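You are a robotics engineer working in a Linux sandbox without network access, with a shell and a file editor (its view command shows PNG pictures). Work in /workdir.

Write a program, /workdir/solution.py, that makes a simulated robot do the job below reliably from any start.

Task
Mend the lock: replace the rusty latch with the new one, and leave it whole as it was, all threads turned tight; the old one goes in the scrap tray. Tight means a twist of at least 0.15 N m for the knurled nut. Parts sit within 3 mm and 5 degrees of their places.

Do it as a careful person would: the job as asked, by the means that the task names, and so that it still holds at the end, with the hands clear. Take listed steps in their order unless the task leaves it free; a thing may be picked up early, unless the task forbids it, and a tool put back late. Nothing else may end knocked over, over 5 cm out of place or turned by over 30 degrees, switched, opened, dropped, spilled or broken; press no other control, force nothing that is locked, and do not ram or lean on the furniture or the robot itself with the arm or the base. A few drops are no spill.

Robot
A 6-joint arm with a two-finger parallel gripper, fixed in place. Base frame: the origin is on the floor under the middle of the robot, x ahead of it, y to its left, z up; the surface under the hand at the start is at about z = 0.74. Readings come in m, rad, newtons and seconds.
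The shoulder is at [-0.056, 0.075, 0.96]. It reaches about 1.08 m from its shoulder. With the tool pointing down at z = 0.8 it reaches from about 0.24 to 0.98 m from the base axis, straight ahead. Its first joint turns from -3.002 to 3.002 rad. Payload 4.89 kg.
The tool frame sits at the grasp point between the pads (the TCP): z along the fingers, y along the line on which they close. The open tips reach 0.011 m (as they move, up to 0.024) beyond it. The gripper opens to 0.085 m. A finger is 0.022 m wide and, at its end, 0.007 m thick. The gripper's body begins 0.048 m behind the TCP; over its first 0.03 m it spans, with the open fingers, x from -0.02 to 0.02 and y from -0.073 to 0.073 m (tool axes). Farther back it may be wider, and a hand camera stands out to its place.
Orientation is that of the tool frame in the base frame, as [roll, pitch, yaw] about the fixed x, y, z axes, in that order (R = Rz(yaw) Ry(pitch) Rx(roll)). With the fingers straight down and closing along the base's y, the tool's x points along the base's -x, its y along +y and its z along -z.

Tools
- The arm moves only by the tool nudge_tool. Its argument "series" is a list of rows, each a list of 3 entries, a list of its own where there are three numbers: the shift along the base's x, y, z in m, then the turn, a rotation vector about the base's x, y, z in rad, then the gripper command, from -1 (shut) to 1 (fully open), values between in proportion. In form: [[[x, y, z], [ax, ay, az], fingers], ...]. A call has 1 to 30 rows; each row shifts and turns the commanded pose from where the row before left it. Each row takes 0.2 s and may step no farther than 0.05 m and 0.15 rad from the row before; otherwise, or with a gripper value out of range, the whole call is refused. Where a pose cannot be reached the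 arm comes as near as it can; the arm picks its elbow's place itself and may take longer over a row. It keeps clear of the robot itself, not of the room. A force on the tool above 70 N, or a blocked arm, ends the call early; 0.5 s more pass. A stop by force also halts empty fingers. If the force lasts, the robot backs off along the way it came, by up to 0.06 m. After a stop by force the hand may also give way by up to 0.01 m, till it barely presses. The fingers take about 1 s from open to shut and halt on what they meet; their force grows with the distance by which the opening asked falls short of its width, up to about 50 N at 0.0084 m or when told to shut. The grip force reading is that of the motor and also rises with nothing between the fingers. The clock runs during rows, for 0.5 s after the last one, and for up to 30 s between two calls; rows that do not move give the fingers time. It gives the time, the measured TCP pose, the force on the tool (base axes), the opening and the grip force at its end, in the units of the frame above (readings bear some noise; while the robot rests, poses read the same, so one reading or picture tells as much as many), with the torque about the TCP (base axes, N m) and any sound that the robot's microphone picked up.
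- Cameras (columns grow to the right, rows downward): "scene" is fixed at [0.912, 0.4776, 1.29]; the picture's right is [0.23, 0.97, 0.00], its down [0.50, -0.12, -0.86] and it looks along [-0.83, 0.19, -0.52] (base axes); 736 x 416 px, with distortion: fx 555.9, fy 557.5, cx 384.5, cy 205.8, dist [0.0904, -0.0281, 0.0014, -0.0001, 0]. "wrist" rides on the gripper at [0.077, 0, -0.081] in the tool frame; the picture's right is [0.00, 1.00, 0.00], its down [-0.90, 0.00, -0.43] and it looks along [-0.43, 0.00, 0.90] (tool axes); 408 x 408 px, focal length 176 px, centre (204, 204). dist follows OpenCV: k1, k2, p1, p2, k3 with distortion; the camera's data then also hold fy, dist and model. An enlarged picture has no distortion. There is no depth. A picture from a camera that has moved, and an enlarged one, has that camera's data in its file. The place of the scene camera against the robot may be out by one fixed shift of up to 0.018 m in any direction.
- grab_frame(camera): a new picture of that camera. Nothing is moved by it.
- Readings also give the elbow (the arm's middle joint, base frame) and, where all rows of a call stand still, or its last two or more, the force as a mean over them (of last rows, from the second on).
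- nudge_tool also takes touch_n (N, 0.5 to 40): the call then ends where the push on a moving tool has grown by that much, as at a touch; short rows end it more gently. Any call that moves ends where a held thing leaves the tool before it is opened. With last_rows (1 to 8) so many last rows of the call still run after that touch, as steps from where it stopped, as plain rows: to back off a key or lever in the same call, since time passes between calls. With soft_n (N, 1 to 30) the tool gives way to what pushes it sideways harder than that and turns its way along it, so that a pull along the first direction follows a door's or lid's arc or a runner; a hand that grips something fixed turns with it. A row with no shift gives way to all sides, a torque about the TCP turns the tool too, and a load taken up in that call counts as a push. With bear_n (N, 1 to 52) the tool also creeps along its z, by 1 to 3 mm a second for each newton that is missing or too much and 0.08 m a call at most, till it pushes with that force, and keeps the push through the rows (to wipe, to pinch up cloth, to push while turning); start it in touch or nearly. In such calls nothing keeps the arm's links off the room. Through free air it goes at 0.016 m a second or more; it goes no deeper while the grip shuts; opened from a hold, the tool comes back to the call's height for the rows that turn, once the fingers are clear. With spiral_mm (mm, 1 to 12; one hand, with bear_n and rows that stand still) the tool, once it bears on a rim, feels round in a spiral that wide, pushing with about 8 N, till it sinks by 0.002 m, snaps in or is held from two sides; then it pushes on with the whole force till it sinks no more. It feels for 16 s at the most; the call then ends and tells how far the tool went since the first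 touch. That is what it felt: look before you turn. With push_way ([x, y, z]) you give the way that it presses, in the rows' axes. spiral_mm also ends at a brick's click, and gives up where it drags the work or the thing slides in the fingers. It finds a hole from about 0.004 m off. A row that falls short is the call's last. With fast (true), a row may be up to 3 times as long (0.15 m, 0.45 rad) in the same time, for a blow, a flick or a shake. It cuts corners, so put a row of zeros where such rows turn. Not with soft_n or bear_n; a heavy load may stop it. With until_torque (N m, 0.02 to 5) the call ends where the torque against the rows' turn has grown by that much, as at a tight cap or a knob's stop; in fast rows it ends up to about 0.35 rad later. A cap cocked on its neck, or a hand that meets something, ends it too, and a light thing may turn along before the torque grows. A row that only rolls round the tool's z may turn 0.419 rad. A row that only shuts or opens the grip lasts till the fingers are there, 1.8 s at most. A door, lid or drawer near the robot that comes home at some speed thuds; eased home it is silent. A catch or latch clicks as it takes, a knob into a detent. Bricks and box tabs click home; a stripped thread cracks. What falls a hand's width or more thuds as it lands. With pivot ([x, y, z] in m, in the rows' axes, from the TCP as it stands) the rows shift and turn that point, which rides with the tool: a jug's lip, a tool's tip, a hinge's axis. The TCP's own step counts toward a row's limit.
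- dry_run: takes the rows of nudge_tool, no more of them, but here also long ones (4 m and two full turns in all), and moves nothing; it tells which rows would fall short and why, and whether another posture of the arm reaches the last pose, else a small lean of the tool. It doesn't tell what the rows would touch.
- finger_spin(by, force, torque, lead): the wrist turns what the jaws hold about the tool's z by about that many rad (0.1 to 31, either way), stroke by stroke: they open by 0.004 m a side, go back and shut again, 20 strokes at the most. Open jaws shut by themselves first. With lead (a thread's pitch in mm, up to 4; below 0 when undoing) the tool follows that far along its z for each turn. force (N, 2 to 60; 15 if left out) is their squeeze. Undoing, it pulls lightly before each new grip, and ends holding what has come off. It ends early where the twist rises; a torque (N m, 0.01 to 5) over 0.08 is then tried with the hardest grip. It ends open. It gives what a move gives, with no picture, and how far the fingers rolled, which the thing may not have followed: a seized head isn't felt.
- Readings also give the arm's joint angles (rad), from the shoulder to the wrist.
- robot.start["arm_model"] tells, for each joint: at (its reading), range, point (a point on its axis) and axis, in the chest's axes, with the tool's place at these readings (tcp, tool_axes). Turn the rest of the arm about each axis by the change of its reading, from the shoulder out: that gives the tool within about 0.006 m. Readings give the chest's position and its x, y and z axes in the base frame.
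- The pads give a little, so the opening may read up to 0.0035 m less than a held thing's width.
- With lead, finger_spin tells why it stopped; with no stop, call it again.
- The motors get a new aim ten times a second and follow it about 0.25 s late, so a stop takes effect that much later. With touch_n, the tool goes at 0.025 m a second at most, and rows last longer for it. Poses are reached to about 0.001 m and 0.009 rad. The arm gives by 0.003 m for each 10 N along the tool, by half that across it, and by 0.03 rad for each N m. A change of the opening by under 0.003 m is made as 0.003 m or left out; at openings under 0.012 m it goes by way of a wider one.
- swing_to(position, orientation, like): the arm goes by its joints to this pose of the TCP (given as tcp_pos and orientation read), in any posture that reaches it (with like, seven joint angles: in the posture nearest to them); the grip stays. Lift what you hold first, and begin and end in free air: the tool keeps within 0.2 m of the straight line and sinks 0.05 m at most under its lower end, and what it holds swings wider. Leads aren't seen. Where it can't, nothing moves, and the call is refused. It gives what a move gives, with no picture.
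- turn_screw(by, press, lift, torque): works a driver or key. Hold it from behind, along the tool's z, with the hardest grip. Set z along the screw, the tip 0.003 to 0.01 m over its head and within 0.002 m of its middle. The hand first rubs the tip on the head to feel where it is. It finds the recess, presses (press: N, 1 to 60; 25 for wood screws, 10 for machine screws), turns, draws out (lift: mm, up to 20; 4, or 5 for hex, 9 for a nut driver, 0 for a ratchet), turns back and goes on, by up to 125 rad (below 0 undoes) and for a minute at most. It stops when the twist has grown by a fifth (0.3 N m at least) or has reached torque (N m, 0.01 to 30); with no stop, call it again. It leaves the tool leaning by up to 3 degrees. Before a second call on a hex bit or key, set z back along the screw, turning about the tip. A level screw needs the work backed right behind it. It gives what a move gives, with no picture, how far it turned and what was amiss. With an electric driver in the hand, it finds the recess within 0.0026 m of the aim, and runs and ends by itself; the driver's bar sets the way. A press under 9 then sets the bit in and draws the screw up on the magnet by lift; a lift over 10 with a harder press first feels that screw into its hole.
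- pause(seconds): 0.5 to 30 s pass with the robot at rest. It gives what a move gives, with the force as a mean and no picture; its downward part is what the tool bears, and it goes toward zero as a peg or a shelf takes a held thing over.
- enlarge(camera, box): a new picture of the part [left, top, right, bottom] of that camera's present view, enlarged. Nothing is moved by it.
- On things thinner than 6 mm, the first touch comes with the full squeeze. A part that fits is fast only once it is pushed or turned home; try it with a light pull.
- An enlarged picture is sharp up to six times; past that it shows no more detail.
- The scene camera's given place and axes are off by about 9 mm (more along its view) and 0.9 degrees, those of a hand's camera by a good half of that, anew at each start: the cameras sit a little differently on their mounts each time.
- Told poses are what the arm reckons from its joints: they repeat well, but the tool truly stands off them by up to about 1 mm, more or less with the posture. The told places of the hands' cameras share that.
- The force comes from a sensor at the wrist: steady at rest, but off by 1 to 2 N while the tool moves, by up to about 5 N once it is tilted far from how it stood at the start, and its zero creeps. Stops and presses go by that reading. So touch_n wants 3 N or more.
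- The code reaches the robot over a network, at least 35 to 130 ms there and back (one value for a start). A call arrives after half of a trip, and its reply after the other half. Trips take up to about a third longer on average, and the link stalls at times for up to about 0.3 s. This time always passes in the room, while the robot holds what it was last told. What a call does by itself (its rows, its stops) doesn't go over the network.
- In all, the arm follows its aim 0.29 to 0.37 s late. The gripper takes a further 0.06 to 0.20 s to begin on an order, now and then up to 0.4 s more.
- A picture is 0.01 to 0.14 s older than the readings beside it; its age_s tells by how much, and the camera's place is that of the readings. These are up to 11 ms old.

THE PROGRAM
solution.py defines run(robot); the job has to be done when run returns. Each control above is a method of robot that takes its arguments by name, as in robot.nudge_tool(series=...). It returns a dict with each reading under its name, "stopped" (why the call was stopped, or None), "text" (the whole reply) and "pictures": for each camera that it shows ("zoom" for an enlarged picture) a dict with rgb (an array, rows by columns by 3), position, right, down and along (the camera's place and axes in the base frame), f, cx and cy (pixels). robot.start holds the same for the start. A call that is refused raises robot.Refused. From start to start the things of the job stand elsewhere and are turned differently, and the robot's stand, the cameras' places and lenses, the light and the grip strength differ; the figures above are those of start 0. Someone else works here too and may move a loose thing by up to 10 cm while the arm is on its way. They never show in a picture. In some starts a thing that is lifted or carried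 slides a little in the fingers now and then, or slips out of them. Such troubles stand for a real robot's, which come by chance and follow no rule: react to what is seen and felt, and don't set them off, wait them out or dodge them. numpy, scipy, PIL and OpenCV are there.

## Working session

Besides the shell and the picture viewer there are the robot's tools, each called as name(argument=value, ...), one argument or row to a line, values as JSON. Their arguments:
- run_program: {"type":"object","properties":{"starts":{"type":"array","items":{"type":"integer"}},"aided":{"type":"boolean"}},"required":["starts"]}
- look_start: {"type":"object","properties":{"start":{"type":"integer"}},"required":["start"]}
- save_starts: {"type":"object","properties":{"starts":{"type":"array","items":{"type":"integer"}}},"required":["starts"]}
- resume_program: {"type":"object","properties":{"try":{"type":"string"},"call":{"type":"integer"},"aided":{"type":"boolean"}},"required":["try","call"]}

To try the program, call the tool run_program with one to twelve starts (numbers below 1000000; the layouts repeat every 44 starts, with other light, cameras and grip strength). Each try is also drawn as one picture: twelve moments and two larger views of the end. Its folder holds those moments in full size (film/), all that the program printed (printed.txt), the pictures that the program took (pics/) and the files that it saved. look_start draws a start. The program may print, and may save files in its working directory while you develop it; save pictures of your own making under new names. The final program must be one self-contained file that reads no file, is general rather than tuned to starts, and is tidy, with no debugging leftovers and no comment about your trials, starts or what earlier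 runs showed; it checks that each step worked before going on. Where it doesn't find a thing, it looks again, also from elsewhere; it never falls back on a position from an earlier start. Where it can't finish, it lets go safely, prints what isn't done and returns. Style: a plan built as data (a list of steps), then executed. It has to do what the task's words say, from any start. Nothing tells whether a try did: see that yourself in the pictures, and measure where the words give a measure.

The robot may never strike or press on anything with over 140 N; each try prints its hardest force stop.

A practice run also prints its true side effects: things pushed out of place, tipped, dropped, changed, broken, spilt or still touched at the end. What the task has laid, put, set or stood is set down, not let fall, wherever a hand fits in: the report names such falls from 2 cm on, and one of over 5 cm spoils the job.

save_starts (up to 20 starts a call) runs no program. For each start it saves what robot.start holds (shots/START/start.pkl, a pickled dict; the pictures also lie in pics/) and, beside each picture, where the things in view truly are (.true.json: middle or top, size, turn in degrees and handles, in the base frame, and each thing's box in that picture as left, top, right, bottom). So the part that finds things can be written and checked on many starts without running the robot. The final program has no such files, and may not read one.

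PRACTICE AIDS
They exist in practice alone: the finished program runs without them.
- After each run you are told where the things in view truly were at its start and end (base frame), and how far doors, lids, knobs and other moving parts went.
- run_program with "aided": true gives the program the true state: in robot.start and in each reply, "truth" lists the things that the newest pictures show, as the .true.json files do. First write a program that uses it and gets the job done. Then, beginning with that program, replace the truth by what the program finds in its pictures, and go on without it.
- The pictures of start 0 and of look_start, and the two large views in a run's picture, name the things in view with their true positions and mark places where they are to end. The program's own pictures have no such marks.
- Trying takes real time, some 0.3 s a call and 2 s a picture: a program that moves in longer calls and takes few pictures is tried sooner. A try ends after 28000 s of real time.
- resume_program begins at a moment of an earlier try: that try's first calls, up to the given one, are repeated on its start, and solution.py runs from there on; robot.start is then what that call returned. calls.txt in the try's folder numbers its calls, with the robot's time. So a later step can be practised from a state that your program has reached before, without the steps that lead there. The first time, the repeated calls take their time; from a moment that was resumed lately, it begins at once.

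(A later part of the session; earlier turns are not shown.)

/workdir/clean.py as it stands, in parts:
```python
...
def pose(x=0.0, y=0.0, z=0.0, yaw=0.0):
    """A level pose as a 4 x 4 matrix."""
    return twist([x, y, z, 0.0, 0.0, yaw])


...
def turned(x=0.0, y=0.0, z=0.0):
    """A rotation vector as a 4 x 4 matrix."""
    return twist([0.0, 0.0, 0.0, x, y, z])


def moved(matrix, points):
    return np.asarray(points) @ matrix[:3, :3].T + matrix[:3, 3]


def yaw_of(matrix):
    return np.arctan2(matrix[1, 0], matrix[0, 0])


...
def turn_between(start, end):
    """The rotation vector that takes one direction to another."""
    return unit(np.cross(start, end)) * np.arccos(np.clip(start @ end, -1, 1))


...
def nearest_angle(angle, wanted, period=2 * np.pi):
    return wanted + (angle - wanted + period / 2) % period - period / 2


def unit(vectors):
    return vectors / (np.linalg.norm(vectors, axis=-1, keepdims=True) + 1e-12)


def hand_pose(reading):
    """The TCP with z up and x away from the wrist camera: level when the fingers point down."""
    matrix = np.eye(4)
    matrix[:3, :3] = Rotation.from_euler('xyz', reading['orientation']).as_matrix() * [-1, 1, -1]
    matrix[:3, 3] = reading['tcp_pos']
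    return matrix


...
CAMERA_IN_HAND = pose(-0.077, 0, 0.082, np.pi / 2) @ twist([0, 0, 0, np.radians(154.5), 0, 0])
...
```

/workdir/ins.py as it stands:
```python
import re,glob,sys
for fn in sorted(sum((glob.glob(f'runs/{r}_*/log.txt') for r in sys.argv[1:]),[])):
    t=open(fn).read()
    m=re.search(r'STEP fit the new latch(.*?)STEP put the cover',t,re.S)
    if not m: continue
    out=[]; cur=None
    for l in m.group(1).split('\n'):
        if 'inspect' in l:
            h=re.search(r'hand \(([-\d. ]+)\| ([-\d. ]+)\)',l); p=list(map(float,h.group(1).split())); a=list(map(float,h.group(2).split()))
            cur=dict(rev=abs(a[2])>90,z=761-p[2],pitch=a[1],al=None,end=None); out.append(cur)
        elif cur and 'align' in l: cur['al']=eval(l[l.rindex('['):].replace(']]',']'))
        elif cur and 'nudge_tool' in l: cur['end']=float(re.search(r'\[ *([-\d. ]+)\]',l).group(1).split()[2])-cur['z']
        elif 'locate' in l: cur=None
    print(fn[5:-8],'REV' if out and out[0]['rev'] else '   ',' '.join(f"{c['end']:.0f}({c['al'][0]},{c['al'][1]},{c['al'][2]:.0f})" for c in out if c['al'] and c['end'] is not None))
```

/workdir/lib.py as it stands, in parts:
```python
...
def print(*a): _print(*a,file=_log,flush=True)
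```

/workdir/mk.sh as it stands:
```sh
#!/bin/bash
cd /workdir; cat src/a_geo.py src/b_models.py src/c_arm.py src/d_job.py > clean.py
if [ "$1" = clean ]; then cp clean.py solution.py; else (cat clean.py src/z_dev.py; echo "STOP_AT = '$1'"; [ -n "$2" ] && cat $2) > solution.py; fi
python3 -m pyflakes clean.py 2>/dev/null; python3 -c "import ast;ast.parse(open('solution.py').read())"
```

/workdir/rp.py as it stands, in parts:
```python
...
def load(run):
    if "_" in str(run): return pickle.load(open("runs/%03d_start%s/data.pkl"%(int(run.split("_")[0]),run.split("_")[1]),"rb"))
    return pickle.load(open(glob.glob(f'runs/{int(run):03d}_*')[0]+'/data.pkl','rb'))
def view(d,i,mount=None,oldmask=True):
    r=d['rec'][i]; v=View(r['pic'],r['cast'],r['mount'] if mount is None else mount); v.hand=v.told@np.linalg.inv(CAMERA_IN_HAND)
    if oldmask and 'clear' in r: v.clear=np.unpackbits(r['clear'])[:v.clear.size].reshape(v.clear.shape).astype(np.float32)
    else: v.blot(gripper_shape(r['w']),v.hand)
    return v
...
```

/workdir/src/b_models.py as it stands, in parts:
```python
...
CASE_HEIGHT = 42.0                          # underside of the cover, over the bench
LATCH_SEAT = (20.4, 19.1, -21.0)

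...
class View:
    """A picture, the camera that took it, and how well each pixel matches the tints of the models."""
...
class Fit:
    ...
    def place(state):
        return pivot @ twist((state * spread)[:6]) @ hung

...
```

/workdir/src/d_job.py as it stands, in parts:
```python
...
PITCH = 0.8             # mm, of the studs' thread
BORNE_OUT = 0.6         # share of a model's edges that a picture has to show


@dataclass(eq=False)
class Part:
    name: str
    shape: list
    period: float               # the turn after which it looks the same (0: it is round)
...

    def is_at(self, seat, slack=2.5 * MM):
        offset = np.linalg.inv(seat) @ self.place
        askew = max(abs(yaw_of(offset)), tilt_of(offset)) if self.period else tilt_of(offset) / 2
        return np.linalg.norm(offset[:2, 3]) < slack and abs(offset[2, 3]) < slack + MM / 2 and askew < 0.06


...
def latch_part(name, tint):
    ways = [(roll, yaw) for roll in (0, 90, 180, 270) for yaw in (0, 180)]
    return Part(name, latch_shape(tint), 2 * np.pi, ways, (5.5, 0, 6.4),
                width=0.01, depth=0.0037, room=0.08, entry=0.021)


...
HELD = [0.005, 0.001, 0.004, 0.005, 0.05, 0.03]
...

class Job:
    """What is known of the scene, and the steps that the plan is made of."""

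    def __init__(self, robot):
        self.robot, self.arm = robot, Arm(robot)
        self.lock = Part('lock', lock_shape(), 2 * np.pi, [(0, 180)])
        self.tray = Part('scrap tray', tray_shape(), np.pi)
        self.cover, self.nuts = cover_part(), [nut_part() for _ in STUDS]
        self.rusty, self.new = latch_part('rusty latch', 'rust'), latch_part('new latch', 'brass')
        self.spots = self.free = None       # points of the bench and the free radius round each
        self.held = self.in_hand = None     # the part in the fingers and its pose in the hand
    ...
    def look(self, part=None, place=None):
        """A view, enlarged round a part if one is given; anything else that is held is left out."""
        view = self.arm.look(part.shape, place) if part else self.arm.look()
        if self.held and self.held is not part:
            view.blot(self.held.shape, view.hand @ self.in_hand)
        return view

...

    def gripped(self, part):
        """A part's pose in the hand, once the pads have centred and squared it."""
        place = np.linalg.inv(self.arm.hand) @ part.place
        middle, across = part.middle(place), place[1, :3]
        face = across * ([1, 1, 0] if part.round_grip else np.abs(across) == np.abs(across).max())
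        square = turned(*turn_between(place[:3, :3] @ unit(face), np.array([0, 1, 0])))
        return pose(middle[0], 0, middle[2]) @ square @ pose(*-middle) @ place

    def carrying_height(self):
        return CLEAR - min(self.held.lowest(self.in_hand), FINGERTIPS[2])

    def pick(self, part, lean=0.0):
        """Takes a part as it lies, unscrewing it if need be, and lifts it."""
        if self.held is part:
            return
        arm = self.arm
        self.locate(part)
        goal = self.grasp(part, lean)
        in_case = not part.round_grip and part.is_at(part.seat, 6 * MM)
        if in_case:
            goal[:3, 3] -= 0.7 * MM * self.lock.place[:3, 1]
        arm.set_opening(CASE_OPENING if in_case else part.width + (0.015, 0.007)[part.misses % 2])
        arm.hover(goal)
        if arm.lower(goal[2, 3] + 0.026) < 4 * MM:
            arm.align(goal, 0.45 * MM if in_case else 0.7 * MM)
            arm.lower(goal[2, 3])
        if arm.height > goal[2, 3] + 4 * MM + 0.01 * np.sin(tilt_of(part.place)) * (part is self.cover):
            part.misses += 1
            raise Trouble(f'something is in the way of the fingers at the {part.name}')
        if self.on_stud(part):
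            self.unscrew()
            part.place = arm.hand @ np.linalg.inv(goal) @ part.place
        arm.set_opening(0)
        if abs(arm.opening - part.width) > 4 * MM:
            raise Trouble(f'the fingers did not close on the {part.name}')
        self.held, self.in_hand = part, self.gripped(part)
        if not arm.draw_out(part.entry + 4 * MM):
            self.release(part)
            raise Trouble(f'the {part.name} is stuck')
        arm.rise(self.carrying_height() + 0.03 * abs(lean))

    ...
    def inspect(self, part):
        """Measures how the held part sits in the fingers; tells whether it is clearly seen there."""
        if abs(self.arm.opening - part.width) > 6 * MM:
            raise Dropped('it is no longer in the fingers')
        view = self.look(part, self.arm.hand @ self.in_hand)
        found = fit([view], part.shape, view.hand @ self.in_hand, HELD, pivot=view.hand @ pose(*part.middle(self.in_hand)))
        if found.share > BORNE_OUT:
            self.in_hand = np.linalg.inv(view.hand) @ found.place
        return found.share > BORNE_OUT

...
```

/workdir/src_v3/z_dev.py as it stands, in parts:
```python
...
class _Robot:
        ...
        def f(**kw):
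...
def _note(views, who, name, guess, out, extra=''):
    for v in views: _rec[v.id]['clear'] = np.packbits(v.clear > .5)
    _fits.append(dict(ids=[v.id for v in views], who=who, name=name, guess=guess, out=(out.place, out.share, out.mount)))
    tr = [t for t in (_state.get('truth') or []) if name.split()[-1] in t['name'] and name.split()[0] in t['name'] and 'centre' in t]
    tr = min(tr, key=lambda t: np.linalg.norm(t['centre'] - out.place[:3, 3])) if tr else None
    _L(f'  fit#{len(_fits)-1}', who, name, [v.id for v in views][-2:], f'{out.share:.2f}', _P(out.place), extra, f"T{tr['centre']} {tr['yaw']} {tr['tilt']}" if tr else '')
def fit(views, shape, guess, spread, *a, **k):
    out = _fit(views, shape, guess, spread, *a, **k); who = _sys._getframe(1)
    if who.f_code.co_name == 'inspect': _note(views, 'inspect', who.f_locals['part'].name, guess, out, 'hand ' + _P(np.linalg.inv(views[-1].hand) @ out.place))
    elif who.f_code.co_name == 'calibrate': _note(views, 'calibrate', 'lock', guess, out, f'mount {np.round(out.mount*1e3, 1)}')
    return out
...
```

View /tmp/a.png

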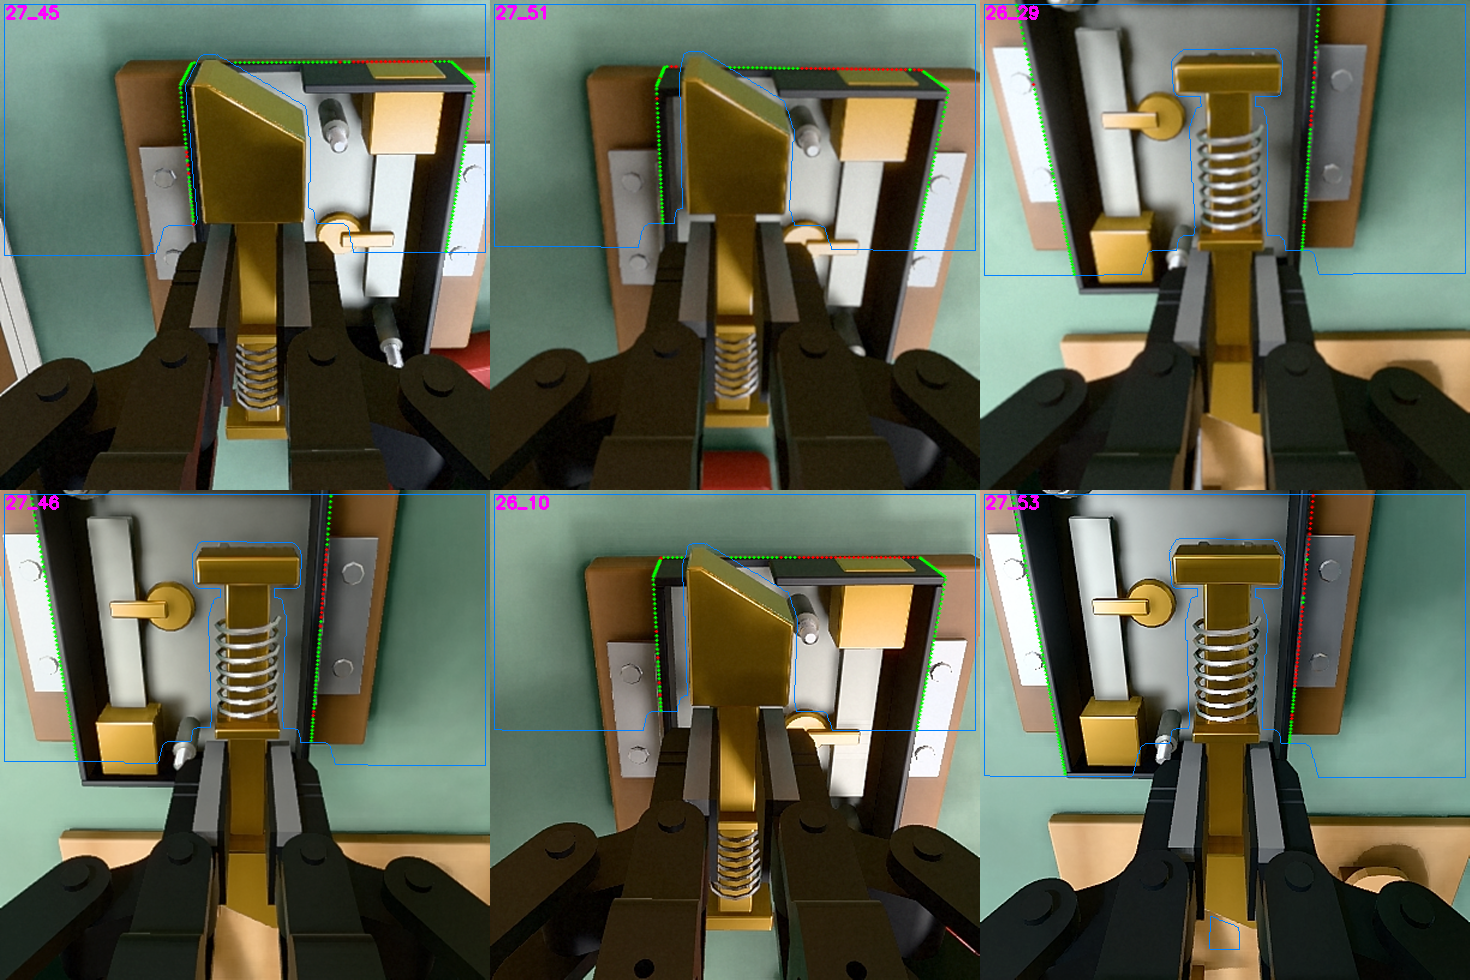

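```bash
cd /workdir && cat > ev5.py <<'EOF'
import sys
from rp import *
O=[]
for n in range(44):
    s=pickle.load(open(f'shots/{n}/start.pkl','rb')); v=View(s['pictures']['wrist'],np.ones(3))
    e=np.linalg.inv(hand_pose(s))@v.told@np.linalg.inv(CAMERA_IN_HAND); O.append(np.r_[e[:3,3],Rotation.from_matrix(e[:3,:3]).as_rotvec()]*1e3)
print('hand offset',np.mean(O,0),np.std(O,0))
import re
for fn in sorted(glob.glob('runs/02[1678]_*/log.txt')):
    run=fn[5:8].lstrip('0')+'_'+fn.split('start')[1].split('/')[0]; d=load(run)
    o=[f for f in d['fits'] if f['who']=='calibrate'][-1]['out'][0]
    r=[f['out'][0] for f in d['fits'] if f['who']=='locate' and f['name']=='rusty latch'][:2]
    nl=[f['out'][0] for f in d['fits'] if f['who']=='locate' and f['name']=='new latch'][-1:]
    lv=np.linalg.inv(pose(*o[:2,3],.782,yaw_of(o)))
    print(run,f'{yaw_of(o)*1e3:.1f}',np.round((o[:2,3]*1e3+25)%50-25,1),'rusty',*[np.r_[(lv@x)[:2,3],yaw_of(lv@x)].round(4)*1e3 for x in r[-1:]],'new',*[np.r_[(lv@x)[:2,3],yaw_of(lv@x)].round(4)*1e3 for x in nl])
EOF
python3 ev5.py
```

```text
hand offset [ 0.04  0.03 -0.07 -0.04  0.09  0.22] [0.57 0.42 0.23 1.18 0.71 0.96]
21_14 1.9 [ 5.4 -0. ] rusty [-285.7   -0.7  870.5] new [20.7 19.4 -5.5]
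21_26 -2.0 [ 4.4 -0.7] rusty [-238.9   42.5 2107.6] new [20.7 19.2  0.7]
21_29 1.7 [5.2 0.7] rusty [-345.6   36.9    9.7] new [22.1 19.1 -1.5]
21_3 -1.4 [ 6.5 -0.1] rusty [-185.   -45.8  954. ] new [21.4 18.8  6.2]
21_30 -0.3 [ 5.4 -0.1] rusty [-146.7 -119.3 1716.3] new [21.7 19.   4.4]
21_37 1.3 [ 3.8 -0.8] rusty [-173.5  -50.7 1334.8] new [20.4 19.7 -1.8]
21_42 6.9 [ 4.7 -1. ] rusty [-335.    -7.6  945. ] new [19.9 19.2 -1.3]
21_8 3.0 [ 5.3 -0.4] rusty [-156.2  -93.    42.6] new [ 21.3  19.1 -14.7]
26_10 -3.7 [ 5.3 -0.5] rusty [21.1 19.  -1. ] new [ 22.6  19.3 -21.8]
26_29 -0.1 [5.2 0.8] rusty [21.2 19.1 -1.6] new [20.1 19.4 -4.4]
26_3 2.5 [ 6.5 -0.2] rusty [20.8 19.1  1.6] new [21.1 19.6 -2.9]
26_5 2.0 [4.7 0.3] rusty [20.8 19.2 -0.3] new [20.5 19.3  3.2]
27_45 2.9 [ 5.7 -0.1] rusty [21.  19.1 -3.5] new [20.8 18.6 -4.5]
27_46 5.6 [4.5 1.2] rusty [20.9 19.  -1. ] new [21.5 20.  -6.2]
27_48 -0.9 [ 5.1 -0.1] rusty [20.6 19.1  1.1] new [20.8 18.9 -4.3]
27_50 -0.8 [4.9 0. ] rusty [20.6 18.7 -0.4] new [21.5 19.4 -1.5]
27_51 4.4 [ 6.3 -0.1] rusty [20.6 18.8  0.1] new [21.2 19.5 -5.3]
27_53 -0.3 [5.  0.1] rusty [20.8 19.2  1.2] new [20.2 18.9 -1.3]
27_55 -5.4 [4.8 0.6] rusty [21.  19.1  0.8] new [21.7 19.1 -2.2]
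27_56 -3.3 [ 4.8 -0.5] rusty [20.9 19.  -0.3] new [20.9 18.9 -3.8]
28_3 3.6 [ 6.5 -0.3] rusty new
28_50 0.4 [ 4.8 -0. ] rusty new
28_51 0.3 [ 6.4 -0.2] rusty new
```

```bash
cd /workdir && cat > ev6.py <<'EOF'
from rp import *
import json
for fn in sorted(glob.glob('runs/02[167]_*/log.txt')):
    run=fn[5:8].lstrip('0')+'_'+fn.split('start')[1].split('/')[0]; d=load(run)
    o=[f for f in d['fits'] if f['who']=='calibrate'][-1]['out'][0]; s=''
    for f in d['fits']:
        if f['who']=='inspect' and 'latch' in f['name']:
            v=view(d,f['ids'][0]); h=np.linalg.inv(v.hand)@f['out'][0]
            s+=f" {f['name'][0]}{'R' if abs(yaw_of(h))>1.5 else ''}({moved(h,[.0055,0,.0064])[1]*1e3:.1f},{nearest_angle(yaw_of(h),0,np.pi)*1e3:.0f})"
    print(run,f'{yaw_of(o)*1e3:.0f}',s[:150])
for n in (0,3):
    for t in json.load(open(glob.glob(f'shots/{n}/pics/*scene.true.json')[0])):
        if 'latch' in t['name'] or 'cover' in t['name']: print({k:t[k] for k in t if k in('name','centre','size','yaw')})
EOF
python3 ev6.py
```

```text
21_14 2  r(0.3,4) n(0.0,0)
21_26 -2  r(-0.0,-2) n(-0.0,-6)
21_29 2  r(0.2,2) n(0.0,0) n(-0.0,-2) n(0.2,2) n(0.0,-1) n(0.2,2) n(-0.0,-4) n(0.2,2) n(0.1,0) n(0.2,2) n(0.1,-0)
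21_3 -1  r(-0.1,1) nR(-0.3,-7)
21_30 -0  r(-0.1,-1) nR(-0.4,-9)
21_37 1  r(0.3,5) n(-0.0,1)
21_42 7  r(0.2,2) n(0.2,1)
21_8 3  r(0.1,4) nR(0.5,13) nR(0.5,13)
26_10 -4  r(0.0,-3) nR(0.7,8) nR(0.7,9)
26_29 -0  r(0.2,-1) n(0.3,-0) n(0.2,-2) n(0.2,-2)
26_3 3  r(0.1,3) nR(-0.1,-5)
26_5 2  r(0.0,-2) n(-0.1,-5)
27_45 3  r(0.2,-0) nR(0.1,-3) nR(0.1,-3) nR(0.1,-3) nR(0.1,-3) nR(0.1,-2)
27_46 6  r(0.2,4) n(0.2,2)
27_48 -1  r(-0.2,-2) n(-0.2,-4)
27_50 -1  r(0.1,-4) nR(-0.1,-8)
27_51 4  r(0.3,8) nR(0.3,4) nR(0.8,16) nR(0.8,18) nR(1.0,25) nR(0.8,20) nR(0.5,14) nR(0.8,18) nR(0.7,28) nR(0.3,19) nR(0.7,12)
27_53 -0  r(0.0,-1) n(-0.0,-3)
27_55 -5  r(-0.1,-7) nR(-0.2,-12)
27_56 -3  r(-0.2,-4) nR(-0.4,-8)Traceback (most recent call last):
  File "/workdir/ev6.py", line 13, in <module>
    if 'latch' in t['name'] or 'cover' in t['name']: print({k:t[k] for k in t if k in('name','centre','size','yaw')})
                  ~^^^^^^^^
TypeError: string indices must be integers, not 'str'
```

```bash
cd /workdir && python3 - <<'EOF'
import json,glob
j=json.load(open(glob.glob('shots/0/pics/*scene.true.json')[0])); 
for t in (j['things'] if 'things' in j else next(v for v in j.values() if isinstance(v,list))):
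    if 'latch' in t['name'] or 'cover' in t['name']: print({k:t[k] for k in t if k in('name','centre','size','yaw')})
p='/workdir/src/d_job.py'; s=open(p).read()
old=s[s.index("    def gripped(self, part):"):s.index("    def carrying_height(self):")]
s=s.replace(old,'')
s=s.replace('''    def is_at(self, seat''','''    def gripped(self, place):
        """What becomes of a pose in the hand once the pads have centred and squared the part."""
        middle, across = self.middle(place), place[1, :3]
        face = across * ([1, 1, 0] if self.round_grip else np.abs(across) == np.abs(across).max())
        square = turned(*turn_between(place[:3, :3] @ unit(face), np.array([0, 1, 0])))
        return pose(middle[0], 0, middle[2]) @ square @ pose(*-middle) @ place

    def fit_held(self, view, in_hand):
        """Fits the part to a view of it in the fingers, where the pads leave it little play."""
        guess = self.gripped(in_hand)
        return fit([view], self.shape, view.hand @ guess, HELD_ROUND if self.round_grip else HELD_FLAT,
                   pivot=view.hand @ pose(*self.middle(guess)))

    def is_at(self, seat''')
s=s.replace("self.held, self.in_hand = part, self.gripped(part)","self.held, self.in_hand = part, part.gripped(np.linalg.inv(arm.hand) @ part.place)")
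s=s.replace('''        view = self.look(part, self.arm.hand @ self.in_hand)
        found = fit([view], part.shape, view.hand @ self.in_hand, HELD, pivot=view.hand @ pose(*part.middle(self.in_hand)))
''','''        view = self.look(part, self.arm.hand @ self.in_hand)
        found = part.fit_held(view, self.in_hand)
''')
old=s[s.index("\nLOOSE = "):s.index("\n\nclass Job:")]
s=s.replace(old,'')
s=s.replace('''BORNE_OUT = 0.6         # share of a model's edges that a picture has to show
''','''BORNE_OUT = 0.6         # share of a model's edges that a picture has to show

LOOSE = [0.01, 0.01, 0.01, 0.06, 0.06, 0.1]                 # spreads: shifts, then turns
HELD_ROUND = [0.005, 0.001, 0.004, 0.005, 0.05, 0.03]
HELD_FLAT = [0.005, 0.0002, 0.004, 0.005, 0.05, 0.0015]
UNCALIBRATED = [0.02, 0.02, 0.0005, 0.002, 0.002, 0.1] + [0.006] * 3 + [0.01] * 3
''')
open(p,'w').write(s)
p='/workdir/src/z_dev.py'; s=open(p).read()
s=s.replace("""if who.f_code.co_name == 'inspect': _note(views, 'inspect', who.f_locals['part'].name,""","""if who.f_code.co_name == 'fit_held': _note(views, 'inspect', who.f_locals['self'].name,""")
open(p,'w').write(s)
EOF
./mk.sh; sed -n 1,20p src/d_job.py; cat > ev6.py <<'EOF'
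from rp import *
for fn in sorted(glob.glob('runs/02[167]_*/log.txt')):
    run=fn[5:8].lstrip('0')+'_'+fn.split('start')[1].split('/')[0]; d=load(run)
    o=[f for f in d['fits'] if f['who']=='calibrate'][-1]['out'][0]; s=''
    for f in [f for f in d['fits'] if f['who']=='inspect' and 'latch' in f['name']][:5]:
            v=view(d,f['ids'][0]); part=latch_part('', 'rust' if f['name'][0]=='r' else 'brass')
            r=part.fit_held(v,np.linalg.inv(v.hand)@f['guess']); h=np.linalg.inv(v.hand)@r.place; h0=np.linalg.inv(v.hand)@f['out'][0]
            s+=f" {f['name'][0]}{'R' if abs(yaw_of(h))>1.5 else ''}({r.share:.2f} dx{(h-h0)[0,3]*1e3:.1f} {moved(h,[.0055,0,.0064])[1]*1e3:.1f},{nearest_angle(yaw_of(h),0,np.pi)*1e3:.0f})"
    print(run,f'{yaw_of(o)*1e3:.0f}',s[:150])
EOF
python3 ev6.py
```

```text
{'name': 'new latch', 'centre': [0.25, 0.624, 0.748], 'size': [0.111, 0.022, 0.017], 'yaw': -95.0}
{'name': 'lock cover', 'centre': [0.405, 0.7, 0.794], 'size': [0.12, 0.086, 0.024], 'yaw': 0.0}
{'name': 'rusty latch', 'centre': [0.426, 0.719, 0.769], 'size': [0.111, 0.022, 0.017], 'yaw': 0.0}


# ---------------------------------------------------------------- the parts

BENCH = 0.74
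PITCH = 0.8             # mm, of the studs' thread
BORNE_OUT = 0.6         # share of a model's edges that a picture has to show

LOOSE = [0.01, 0.01, 0.01, 0.06, 0.06, 0.1]                 # spreads: shifts, then turns
HELD_ROUND = [0.005, 0.001, 0.004, 0.005, 0.05, 0.03]
HELD_FLAT = [0.005, 0.0002, 0.004, 0.005, 0.05, 0.0015]
UNCALIBRATED = [0.02, 0.02, 0.0005, 0.002, 0.002, 0.1] + [0.006] * 3 + [0.01] * 3


@dataclass(eq=False)
class Part:
    name: str
    shape: list
    period: float               # the turn after which it looks the same (0: it is round)
    ways: tuple = ((0, 0),)     # roll and yaw, in degrees, of the ways in which it can lie
21_14 2  r(0.97 dx0.0 0.1,0) n(0.98 dx-0.0 0.1,0)
21_26 -2  r(0.97 dx0.0 0.0,-0) n(1.00 dx-0.1 0.1,-1)
21_29 2  r(1.00 dx-0.0 0.1,-0) n(1.00 dx-0.0 0.0,-0) n(0.98 dx0.0 0.1,-0) n(1.00 dx-0.0 0.1,-0) n(0.99 dx0.0 0.1,-0)
21_3 -1  r(1.00 dx-0.0 -0.1,0) nR(1.00 dx-0.0 -0.1,-0)
21_30 -0  r(1.00 dx-0.0 -0.1,0) nR(0.99 dx0.1 -0.1,-0)
21_37 1  r(1.00 dx-0.0 0.1,0) n(1.00 dx0.0 0.0,0)
21_42 7  r(1.00 dx0.0 0.1,-0) n(1.00 dx0.1 0.1,-0)
21_8 3  r(1.00 dx0.0 -0.1,0) nR(1.00 dx-0.4 -0.1,0) nR(1.00 dx-0.1 0.0,0)
26_10 -4  r(1.00 dx-0.0 0.1,-1) nR(1.00 dx-0.8 0.2,-1) nR(1.00 dx-0.2 0.3,-0)
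26_29 -0  r(1.00 dx0.0 0.2,-1) n(1.00 dx0.0 0.2,-0) n(1.00 dx0.0 0.2,-1) n(1.00 dx0.0 0.2,-1)
26_3 3  r(0.97 dx-0.0 -0.0,0) nR(1.00 dx0.0 0.1,-0)
26_5 2  r(0.98 dx-0.0 0.1,-0) n(0.97 dx0.0 0.1,-0)
27_45 3  r(1.00 dx0.0 0.1,-0) nR(1.00 dx0.1 0.1,-0) nR(1.00 dx0.1 0.1,-0) nR(1.00 dx0.1 0.2,-0) nR(1.00 dx0.1 0.2,-0)
27_46 6  r(0.98 dx0.0 0.0,0) n(1.00 dx0.0 0.1,0)
27_48 -1  r(1.00 dx0.0 -0.1,0) n(1.00 dx0.0 -0.0,-0)
27_50 -1  r(1.00 dx0.0 0.2,-1) nR(1.00 dx0.1 0.1,-0)
27_51 4  r(0.97 dx-0.0 -0.0,1) nR(1.00 dx-0.3 0.0,-0) nR(0.91 dx-0.4 0.1,-0) nR(0.93 dx-0.3 0.2,0) nR(0.84 dx-0.7 0.0,0)
27_53 -0  r(0.97 dx0.0 0.1,-0) n(0.98 dx-0.0 0.1,-0)
27_55 -5  r(0.98 dx0.0 0.1,-1) nR(1.00 dx0.1 0.1,-1)
27_56 -3  r(0.98 dx0.0 -0.1,-0) nR(1.00 dx0.1 -0.1,-0)
```

```bash
cd /workdir && sed -i 's/LATCH_SEAT = (20.4, 19.1, -21.0)/LATCH_SEAT = (21.0, 19.1, -21.0)/' src/b_models.py && ./mk.sh && rm -rf runs/00* runs/01*
```

```text
(no output)
```

run_program(
  starts=[57,59,60,61,62,63,64,66,67,73],
  aided=false,
)

```text
start 57: the program ran to its end; ended at 1145 s after 327 calls; force stops 0; side effects: none; picture: runs/029_start57/film.png
truly, at the start (base frame, m): new latch middle [0.255, 0.584, 0.748], turned 65.0 degrees; lock cover middle [0.455, 0.7, 0.794], turned 0.0 degrees; knurled nut middle [0.408, 0.672, 0.791], turned 0.0 degrees; knurled nut middle [0.499, 0.697, 0.791], turned 0.0 degrees; rusty latch middle [0.476, 0.719, 0.769], turned 0.0 degrees; scrap tray top [0.268, 0.754, 0.744], turned -171.0 degrees
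truly, at the end (base frame, m): new latch middle [0.476, 0.719, 0.769], turned 0.0 degrees; lock cover middle [0.455, 0.7, 0.794], turned 0.0 degrees; knurled nut middle [0.408, 0.672, 0.791], turned -178.0 degrees; knurled nut middle [0.499, 0.697, 0.791], turned -30.0 degrees; rusty latch middle [0.27, 0.755, 0.752], turned 9.0 degrees; scrap tray top [0.268, 0.754, 0.744], turned -171.0 degrees; shank middle [0.653, 0.69, 0.779], turned 0.0 degrees; leather sole middle [0.705, 0.799, 0.779], turned 0.0 degrees; parts board middle [0.705, 0.74, 0.767], turned 0.0 degrees; scrap tray middle [0.268, 0.754, 0.751], turned -171.0 degrees; cork filler middle [0.759, 0.691, 0.762], turned 0.0 degrees; toe plate middle [0.819, 0.691, 0.762], turned 0.0 degrees
The lock is mended and the rusty latch is in the scrap tray.

start 59: the program ran to its end; ended at 1224 s after 368 calls; force stops 0; side effects: none; picture: runs/029_start59/film.png
truly, at the start (base frame, m): new latch middle [0.009, 0.575, 0.748], turned -19.0 degrees; lock cover middle [0.355, 0.65, 0.794], turned 0.0 degrees; knurled nut middle [0.308, 0.622, 0.791], turned 0.0 degrees; knurled nut middle [0.399, 0.647, 0.791], turned 0.0 degrees; rusty latch middle [0.376, 0.669, 0.769], turned 0.0 degrees; scrap tray top [0.207, 0.61, 0.744], turned -72.0 degrees; scrap tray middle [0.207, 0.61, 0.751], turned -72.0 degrees
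truly, at the end (base frame, m): new latch middle [0.376, 0.669, 0.769], turned 0.0 degrees; lock cover middle [0.355, 0.65, 0.794], turned 0.0 degrees; knurled nut middle [0.308, 0.622, 0.791], turned 166.0 degrees; knurled nut middle [0.399, 0.647, 0.791], turned 153.0 degrees; rusty latch middle [0.207, 0.614, 0.752], turned 108.0 degrees; scrap tray top [0.207, 0.61, 0.744], turned -72.0 degrees; shank middle [0.553, 0.64, 0.779], turned 0.0 degrees; leather sole middle [0.605, 0.749, 0.779], turned 0.0 degrees; scrap tray middle [0.207, 0.61, 0.751], turned -72.0 degrees; leaflet middle [0.219, 0.88, 0.873], turned 15.0 degrees; parts board middle [0.605, 0.69, 0.767], turned 0.0 degrees; cork filler middle [0.659, 0.641, 0.762], turned 0.0 degrees; toe plate middle [0.719, 0.641, 0.762], turned 0.0 degrees
The lock is mended and the rusty latch is in the scrap tray.

start 60: the program ran to its end; ended at 1129 s after 325 calls; force stops 0; side effects: none; picture: runs/029_start60/film.png
truly, at the start (base frame, m): new latch middle [0.244, 0.783, 0.748], turned 53.0 degrees; lock cover middle [0.505, 0.75, 0.794], turned 0.0 degrees; knurled nut middle [0.458, 0.722, 0.791], turned 0.0 degrees; knurled nut middle [0.549, 0.747, 0.791], turned 0.0 degrees; rusty latch middle [0.526, 0.769, 0.769], turned 0.0 degrees; scrap tray top [0.391, 0.631, 0.744], turned -61.0 degrees; scrap tray middle [0.391, 0.631, 0.751], turned -61.0 degrees
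truly, at the end (base frame, m): new latch middle [0.526, 0.769, 0.769], turned 0.0 degrees; lock cover middle [0.505, 0.75, 0.794], turned 0.0 degrees; knurled nut middle [0.458, 0.722, 0.791], turned -179.0 degrees; knurled nut middle [0.549, 0.747, 0.791], turned -1.0 degrees; rusty latch middle [0.391, 0.635, 0.752], turned 119.0 degrees; scrap tray top [0.391, 0.631, 0.744], turned -61.0 degrees; shank middle [0.703, 0.74, 0.779], turned 0.0 degrees; scrap tray middle [0.391, 0.631, 0.751], turned -61.0 degrees; leather sole middle [0.755, 0.849, 0.779], turned 0.0 degrees; parts board middle [0.755, 0.79, 0.767], turned 0.0 degrees; cork filler middle [0.809, 0.741, 0.762], turned 0.0 degrees; toe plate middle [0.869, 0.741, 0.762], turned 0.0 degrees; leaflet middle [0.274, 0.988, 0.873], turned 2.0 degrees
The lock is mended and the rusty latch is in the scrap tray.

start 61: the program ran to its end; ended at 1093 s after 311 calls; force stops 0; side effects: none; picture: runs/029_start61/film.png
truly, at the start (base frame, m): new latch middle [0.416, 0.515, 0.748], turned 13.0 degrees; lock cover middle [0.505, 0.75, 0.794], turned 0.0 degrees; knurled nut middle [0.458, 0.722, 0.791], turned 0.0 degrees; knurled nut middle [0.549, 0.747, 0.791], turned 0.0 degrees; rusty latch middle [0.526, 0.769, 0.769], turned 0.0 degrees; scrap tray top [0.349, 0.827, 0.744], turned 70.0 degrees
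truly, at the end (base frame, m): new latch middle [0.526, 0.769, 0.769], turned 0.0 degrees; lock cover middle [0.505, 0.75, 0.794], turned 0.0 degrees; knurled nut middle [0.458, 0.722, 0.791], turned -9.0 degrees; knurled nut middle [0.549, 0.747, 0.791], turned -25.0 degrees; rusty latch middle [0.351, 0.828, 0.752], turned 70.0 degrees; scrap tray top [0.349, 0.827, 0.744], turned 70.0 degrees; shank middle [0.703, 0.74, 0.779], turned 0.0 degrees; leather sole middle [0.755, 0.849, 0.779], turned 0.0 degrees; scrap tray middle [0.349, 0.827, 0.751], turned 70.0 degrees; parts board middle [0.755, 0.79, 0.767], turned 0.0 degrees; cork filler middle [0.809, 0.741, 0.762], turned 0.0 degrees; leaflet middle [0.368, 1.043, 0.873], turned -2.0 degrees; toe plate middle [0.869, 0.741, 0.762], turned 0.0 degrees
The lock is mended and the rusty latch is in the scrap tray.

start 62: the program ran to its end; ended at 1238 s after 392 calls; force stops 0; side effects: none; picture: runs/029_start62/film.png
truly, at the start (base frame, m): new latch middle [0.239, 0.694, 0.748], turned 82.0 degrees; lock cover middle [0.405, 0.8, 0.794], turned 0.0 degrees; knurled nut middle [0.358, 0.772, 0.791], turned 0.0 degrees; knurled nut middle [0.449, 0.797, 0.791], turned 0.0 degrees; rusty latch middle [0.426, 0.819, 0.769], turned 0.0 degrees; scrap tray top [0.036, 0.668, 0.744], turned -149.0 degrees
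truly, at the end (base frame, m): new latch middle [0.426, 0.819, 0.769], turned 0.0 degrees; lock cover middle [0.406, 0.8, 0.794], turned 0.0 degrees; knurled nut middle [0.358, 0.772, 0.791], turned 8.0 degrees; knurled nut middle [0.449, 0.797, 0.791], turned -26.0 degrees; rusty latch middle [0.04, 0.668, 0.752], turned 31.0 degrees; scrap tray top [0.036, 0.668, 0.744], turned -149.0 degrees; shank middle [0.603, 0.79, 0.779], turned 0.0 degrees; leather sole middle [0.655, 0.899, 0.779], turned 0.0 degrees; parts board middle [0.655, 0.84, 0.767], turned 0.0 degrees; cork filler middle [0.709, 0.791, 0.762], turned 0.0 degrees; leaflet middle [0.24, 1.058, 0.873], turned 13.0 degrees; toe plate middle [0.769, 0.791, 0.762], turned 0.0 degrees
Trouble while trying to lift the cover off: it left the fingers
Trouble while trying to lift the cover off: it left the fingers
Trouble while trying to screw the second nut tight: it left the fingers
The lock is mended and the rusty latch is in the scrap tray.

start 63: the program ran to its end; ended at 1117 s after 315 calls; force stops 0; side effects: none; picture: runs/029_start63/film.png
truly, at the start (base frame, m): new latch middle [0.189, 0.648, 0.748], turned -34.0 degrees; lock cover middle [0.505, 0.75, 0.794], turned 0.0 degrees; knurled nut middle [0.458, 0.722, 0.791], turned 0.0 degrees; knurled nut middle [0.549, 0.747, 0.791], turned 0.0 degrees; rusty latch middle [0.526, 0.769, 0.769], turned 0.0 degrees; scrap tray top [0.297, 0.788, 0.744], turned 152.0 degrees
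truly, at the end (base frame, m): new latch middle [0.527, 0.769, 0.769], turned 0.0 degrees; lock cover middle [0.505, 0.75, 0.794], turned 0.0 degrees; knurled nut middle [0.458, 0.722, 0.791], turned 9.0 degrees; knurled nut middle [0.549, 0.747, 0.791], turned 2.0 degrees; rusty latch middle [0.297, 0.791, 0.752], turned 152.0 degrees; scrap tray top [0.297, 0.788, 0.744], turned 152.0 degrees; shank middle [0.703, 0.74, 0.779], turned 0.0 degrees; leather sole middle [0.755, 0.849, 0.779], turned 0.0 degrees; parts board middle [0.755, 0.79, 0.767], turned 0.0 degrees; cork filler middle [0.809, 0.741, 0.762], turned 0.0 degrees; scrap tray middle [0.297, 0.788, 0.751], turned 152.0 degrees; leaflet middle [0.385, 1.037, 0.873], turned -7.0 degrees; toe plate middle [0.869, 0.741, 0.762], turned 0.0 degrees
The lock is mended and the rusty latch is in the scrap tray.

start 64: the program ran to its end; ended at 1215 s after 354 calls; force stops 0; side effects: none; picture: runs/029_start64/film.png
truly, at the start (base frame, m): new latch middle [0.279, 0.578, 0.748], turned -1.0 degrees; lock cover middle [0.455, 0.7, 0.794], turned 0.0 degrees; knurled nut middle [0.408, 0.672, 0.791], turned 0.0 degrees; knurled nut middle [0.499, 0.697, 0.791], turned 0.0 degrees; scrap tray top [0.194, 0.739, 0.744], turned -110.0 degrees; scrap tray middle [0.194, 0.739, 0.751], turned -110.0 degrees
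truly, at the end (base frame, m): new latch middle [0.475, 0.719, 0.769], turned 0.0 degrees; lock cover middle [0.455, 0.7, 0.794], turned 0.0 degrees; knurled nut middle [0.408, 0.672, 0.791], turned 179.0 degrees; knurled nut middle [0.499, 0.697, 0.791], turned -18.0 degrees; rusty latch middle [0.196, 0.739, 0.752], turned 71.0 degrees; scrap tray top [0.194, 0.739, 0.744], turned -110.0 degrees; shank middle [0.653, 0.69, 0.779], turned 0.0 degrees; leather sole middle [0.705, 0.799, 0.779], turned 0.0 degrees; parts board middle [0.705, 0.74, 0.767], turned 0.0 degrees; cork filler middle [0.759, 0.691, 0.762], turned 0.0 degrees; toe plate middle [0.819, 0.691, 0.762], turned 0.0 degrees; scrap tray middle [0.194, 0.739, 0.751], turned -110.0 degrees; leaflet middle [0.26, 1.009, 0.873], turned 0.0 degrees
Trouble while trying to fit the new latch: it left the fingers
The lock is mended and the rusty latch is in the scrap tray.

start 66: the program ran to its end; ended at 1114 s after 332 calls; force stops 0; side effects: none; picture: runs/029_start66/film.png
truly, at the start (base frame, m): new latch middle [0.199, 0.656, 0.748], turned 138.0 degrees; lock cover middle [0.355, 0.65, 0.794], turned 0.0 degrees; knurled nut middle [0.308, 0.622, 0.791], turned 0.0 degrees; knurled nut middle [0.399, 0.647, 0.791], turned 0.0 degrees; rusty latch middle [0.376, 0.669, 0.769], turned 0.0 degrees; scrap tray top [0.065, 0.483, 0.744], turned 51.0 degrees; scrap tray middle [0.065, 0.483, 0.751], turned 51.0 degrees
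truly, at the end (base frame, m): new latch middle [0.376, 0.669, 0.769], turned 0.0 degrees; lock cover middle [0.355, 0.65, 0.794], turned 0.0 degrees; knurled nut middle [0.308, 0.622, 0.791], turned 174.0 degrees; knurled nut middle [0.399, 0.647, 0.791], turned 149.0 degrees; rusty latch middle [0.068, 0.483, 0.752], turned 51.0 degrees; scrap tray top [0.065, 0.483, 0.744], turned 51.0 degrees; shank middle [0.553, 0.64, 0.779], turned 0.0 degrees; leather sole middle [0.605, 0.749, 0.779], turned 0.0 degrees; parts board middle [0.605, 0.69, 0.767], turned 0.0 degrees; cork filler middle [0.659, 0.641, 0.762], turned 0.0 degrees; toe plate middle [0.719, 0.641, 0.762], turned 0.0 degrees
The lock is mended and the rusty latch is in the scrap tray.

start 67: the program ran to its end; ended at 1152 s after 314 calls; force stops 0; side effects: none; picture: runs/029_start67/film.png
truly, at the start (base frame, m): new latch middle [0.261, 0.514, 0.748], turned 82.0 degrees; lock cover middle [0.505, 0.65, 0.794], turned 0.0 degrees; knurled nut middle [0.458, 0.622, 0.791], turned 0.0 degrees; knurled nut middle [0.549, 0.647, 0.791], turned 0.0 degrees; rusty latch middle [0.526, 0.669, 0.769], turned 0.0 degrees; scrap tray top [0.337, 0.69, 0.744], turned 110.0 degrees
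truly, at the end (base frame, m): new latch middle [0.526, 0.67, 0.769], turned 0.0 degrees; lock cover middle [0.505, 0.65, 0.794], turned 0.0 degrees; knurled nut middle [0.458, 0.622, 0.791], turned -176.0 degrees; knurled nut middle [0.549, 0.647, 0.791], turned 12.0 degrees; rusty latch middle [0.338, 0.692, 0.752], turned 110.0 degrees; scrap tray top [0.337, 0.69, 0.744], turned 110.0 degrees; shank middle [0.703, 0.64, 0.779], turned 0.0 degrees; leather sole middle [0.755, 0.749, 0.779], turned 0.0 degrees; leaflet middle [0.385, 0.897, 0.873], turned 0.0 degrees; parts board middle [0.755, 0.69, 0.767], turned 0.0 degrees; scrap tray middle [0.337, 0.69, 0.751], turned 110.0 degrees; cork filler middle [0.809, 0.641, 0.762], turned 0.0 degrees; toe plate middle [0.869, 0.641, 0.762], turned 0.0 degrees
The lock is mended and the rusty latch is in the scrap tray.

start 73: the program ran to its end; ended at 1130 s after 326 calls; force stops 0; side effects: none; picture: runs/029_start73/film.png
truly, at the start (base frame, m): new latch middle [0.28, 0.793, 0.748], turned 17.0 degrees; lock cover middle [0.455, 0.8, 0.794], turned 0.0 degrees; knurled nut middle [0.408, 0.772, 0.791], turned 0.0 degrees; knurled nut middle [0.499, 0.797, 0.791], turned 0.0 degrees; scrap tray top [0.11, 0.835, 0.744], turned 0.0 degrees; scrap tray middle [0.11, 0.835, 0.751], turned 0.0 degrees
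truly, at the end (base frame, m): new latch middle [0.476, 0.818, 0.769], turned 0.0 degrees; lock cover middle [0.455, 0.8, 0.794], turned 0.0 degrees; knurled nut middle [0.408, 0.772, 0.791], turned -11.0 degrees; knurled nut middle [0.499, 0.797, 0.791], turned 155.0 degrees; rusty latch middle [0.11, 0.834, 0.752], turned 0.0 degrees; scrap tray top [0.11, 0.835, 0.744], turned 0.0 degrees; shank middle [0.653, 0.79, 0.779], turned 0.0 degrees; leather sole middle [0.705, 0.899, 0.779], turned 0.0 degrees; parts board middle [0.705, 0.84, 0.767], turned 0.0 degrees; cork filler middle [0.759, 0.791, 0.762], turned 0.0 degrees; toe plate middle [0.819, 0.791, 0.762], turned 0.0 degrees; leaflet middle [0.199, 1.068, 0.873], turned -5.0 degrees; scrap tray middle [0.11, 0.835, 0.751], turned 0.0 degrees
The lock is mended and the rusty latch is in the scrap tray.
```

```bash
cd /workdir; python3 ins.py 029; cat > mg.py <<'EOF'
import re,glob,sys,collections
import numpy as np
S=collections.defaultdict(list)
for fn in sorted(sum((glob.glob(f'runs/{r}_*/log.txt') for r in sys.argv[1:]),[])):
    t=open(fn).read(); nm=fn[5:-8]
    for m in re.finditer(r'fit#(\d+) (\w+) ([a-z ]+) \[[^]]*\] ([\d.]+)',t): S[m[2],m[3]].append((float(m[4]),nm[9:]+'f'+m[1]))
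    steps=re.split(r'STEP ',t)
    print(nm,'tight',re.findall(r'tighten ([\d.]+)',t),'inspects',[s.count('inspect') for s in steps[4:12]],'search',[s.count(' search ') for s in steps[1:12]],'spins',[s.count('finger_spin') for s in steps[4:12] if 'finger_spin' in s],'align max',max(map(int,re.findall(r'align (\d+)',t))))
for k in sorted(S): print(k,' '.join(f'{a:.2f}:{b}' for a,b in [x for x in sorted(S[k]) if x[0]>.35][:4]))
EOF
python3 mg.py 029
```

```text
029_start57     -1(0.4,-0.2,2)
029_start59 REV 15(0.1,-0.1,4) 15(-0.0,-0.1,-4) 17(0.3,0.3,-2) 18(0.1,0.0,0) 3(0.6,-0.2,-2)
029_start60     2(0.1,-0.1,-4)
029_start61     -0(0.3,-0.6,3)
029_start62     3(0.2,-0.4,-2)
029_start63 REV 0(-0.2,0.3,-0)
029_start64     1(-0.1,-0.0,1)
029_start66     -1(-0.5,0.3,-6)
029_start67     -0(-0.2,-0.4,-1)
029_start73     -1(-0.2,0.4,-2)
029_start57 tight ['0.39', '0.32'] inspects [1, 1, 1, 1, 1, 1, 1, 1] search [2, 0, 2, 0, 0, 0, 0, 0, 0, 0, 0] spins [3, 3, 3, 3] align max 6
029_start59 tight ['0.29', '0.33'] inspects [1, 1, 1, 1, 5, 1, 1, 1] search [2, 0, 2, 0, 0, 0, 0, 0, 0, 0, 0] spins [3, 3, 3, 3] align max 5
029_start60 tight ['0.40', '0.31'] inspects [1, 1, 1, 1, 1, 1, 1, 1] search [2, 0, 2, 0, 0, 0, 0, 0, 0, 0, 0] spins [3, 3, 3, 3] align max 6
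029_start61 tight ['0.30', '0.30'] inspects [1, 1, 1, 1, 1, 1, 1, 1] search [2, 0, 3, 0, 0, 0, 0, 0, 0, 0, 0] spins [3, 3, 3, 3] align max 6
029_start62 tight ['0.30', '0.29'] inspects [1, 1, 2, 1, 1, 1, 1, 1] search [2, 0, 2, 0, 0, 3, 0, 0, 0, 0, 3] spins [3, 3, 3, 3] align max 6
029_start63 tight ['0.40', '0.31'] inspects [1, 1, 1, 1, 1, 1, 1, 1] search [2, 0, 2, 0, 0, 0, 0, 0, 0, 0, 0] spins [3, 3, 3, 3] align max 5
029_start64 tight ['0.29', '0.30'] inspects [1, 1, 1, 1, 1, 2, 1, 1] search [2, 0, 2, 0, 0, 0, 0, 0, 0, 0, 0] spins [3, 3, 3, 3] align max 5
029_start66 tight ['0.32', '0.27'] inspects [1, 1, 1, 1, 1, 1, 1, 1] search [2, 0, 2, 0, 0, 0, 0, 0, 0, 0, 0] spins [3, 3, 3, 3] align max 5
029_start67 tight ['0.38', '0.34'] inspects [1, 1, 1, 1, 1, 1, 1, 1] search [2, 0, 2, 0, 0, 0, 0, 0, 0, 0, 0] spins [3, 3, 3, 3] align max 5
029_start73 tight ['0.38', '0.32'] inspects [1, 1, 1, 1, 1, 1, 1, 1] search [2, 0, 2, 0, 0, 0, 0, 0, 0, 0, 0] spins [3, 3, 3, 3] align max 6
('calibrate', 'lock') 0.82:73f2 0.82:73f3 0.82:73f4 0.82:73f5
('confirm', 'cover') 0.98:62f21
('confirm', 'lock') 0.79:61f1 0.79:73f1 0.83:60f1 0.83:66f1
('confirm', 'new latch') 0.72:59f9 0.78:73f9 0.80:60f9 0.81:63f9
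('confirm', 'nut') 1.00:62f45
('confirm', 'scrap tray') 0.78:60f11 0.80:73f11 0.84:61f14 0.86:59f11
('inspect', 'cover') 0.89:66f31 0.90:64f32 0.93:64f33 0.94:62f37
('inspect', 'new latch') 0.97:67f28 0.98:62f34 0.98:73f28 0.99:59f29
('inspect', 'nut') 0.88:59f16 0.89:73f34 0.91:61f40 0.91:63f37
('inspect', 'rusty latch') 0.97:60f24 0.97:66f24 0.98:61f27 1.00:57f24
('locate', 'cover') 0.68:73f18 0.70:73f32 0.79:64f34 0.80:66f32
('locate', 'new latch') 0.87:66f29 0.88:63f29 0.88:73f27 0.89:61f30
('locate', 'nut') 0.91:62f15 0.91:63f12 0.91:64f15 0.92:57f12
('locate', 'rusty latch') 0.85:66f22 0.87:66f21 0.89:62f32 0.90:59f22
('locate', 'scrap tray') 0.91:57f25 0.96:57f23 0.96:61f26 0.97:59f23
('spot', 'cover') 0.97:62f20
('spot', 'lock') 0.87:60f0 0.87:61f0 0.91:73f0 0.94:64f0
('spot', 'new latch') 0.38:61f9 0.81:73f8 0.87:60f8 0.87:64f8
('spot', 'nut') 1.00:62f44
('spot', 'scrap tray') 0.87:59f10 0.87:60f10 0.90:66f10 0.90:73f10
```

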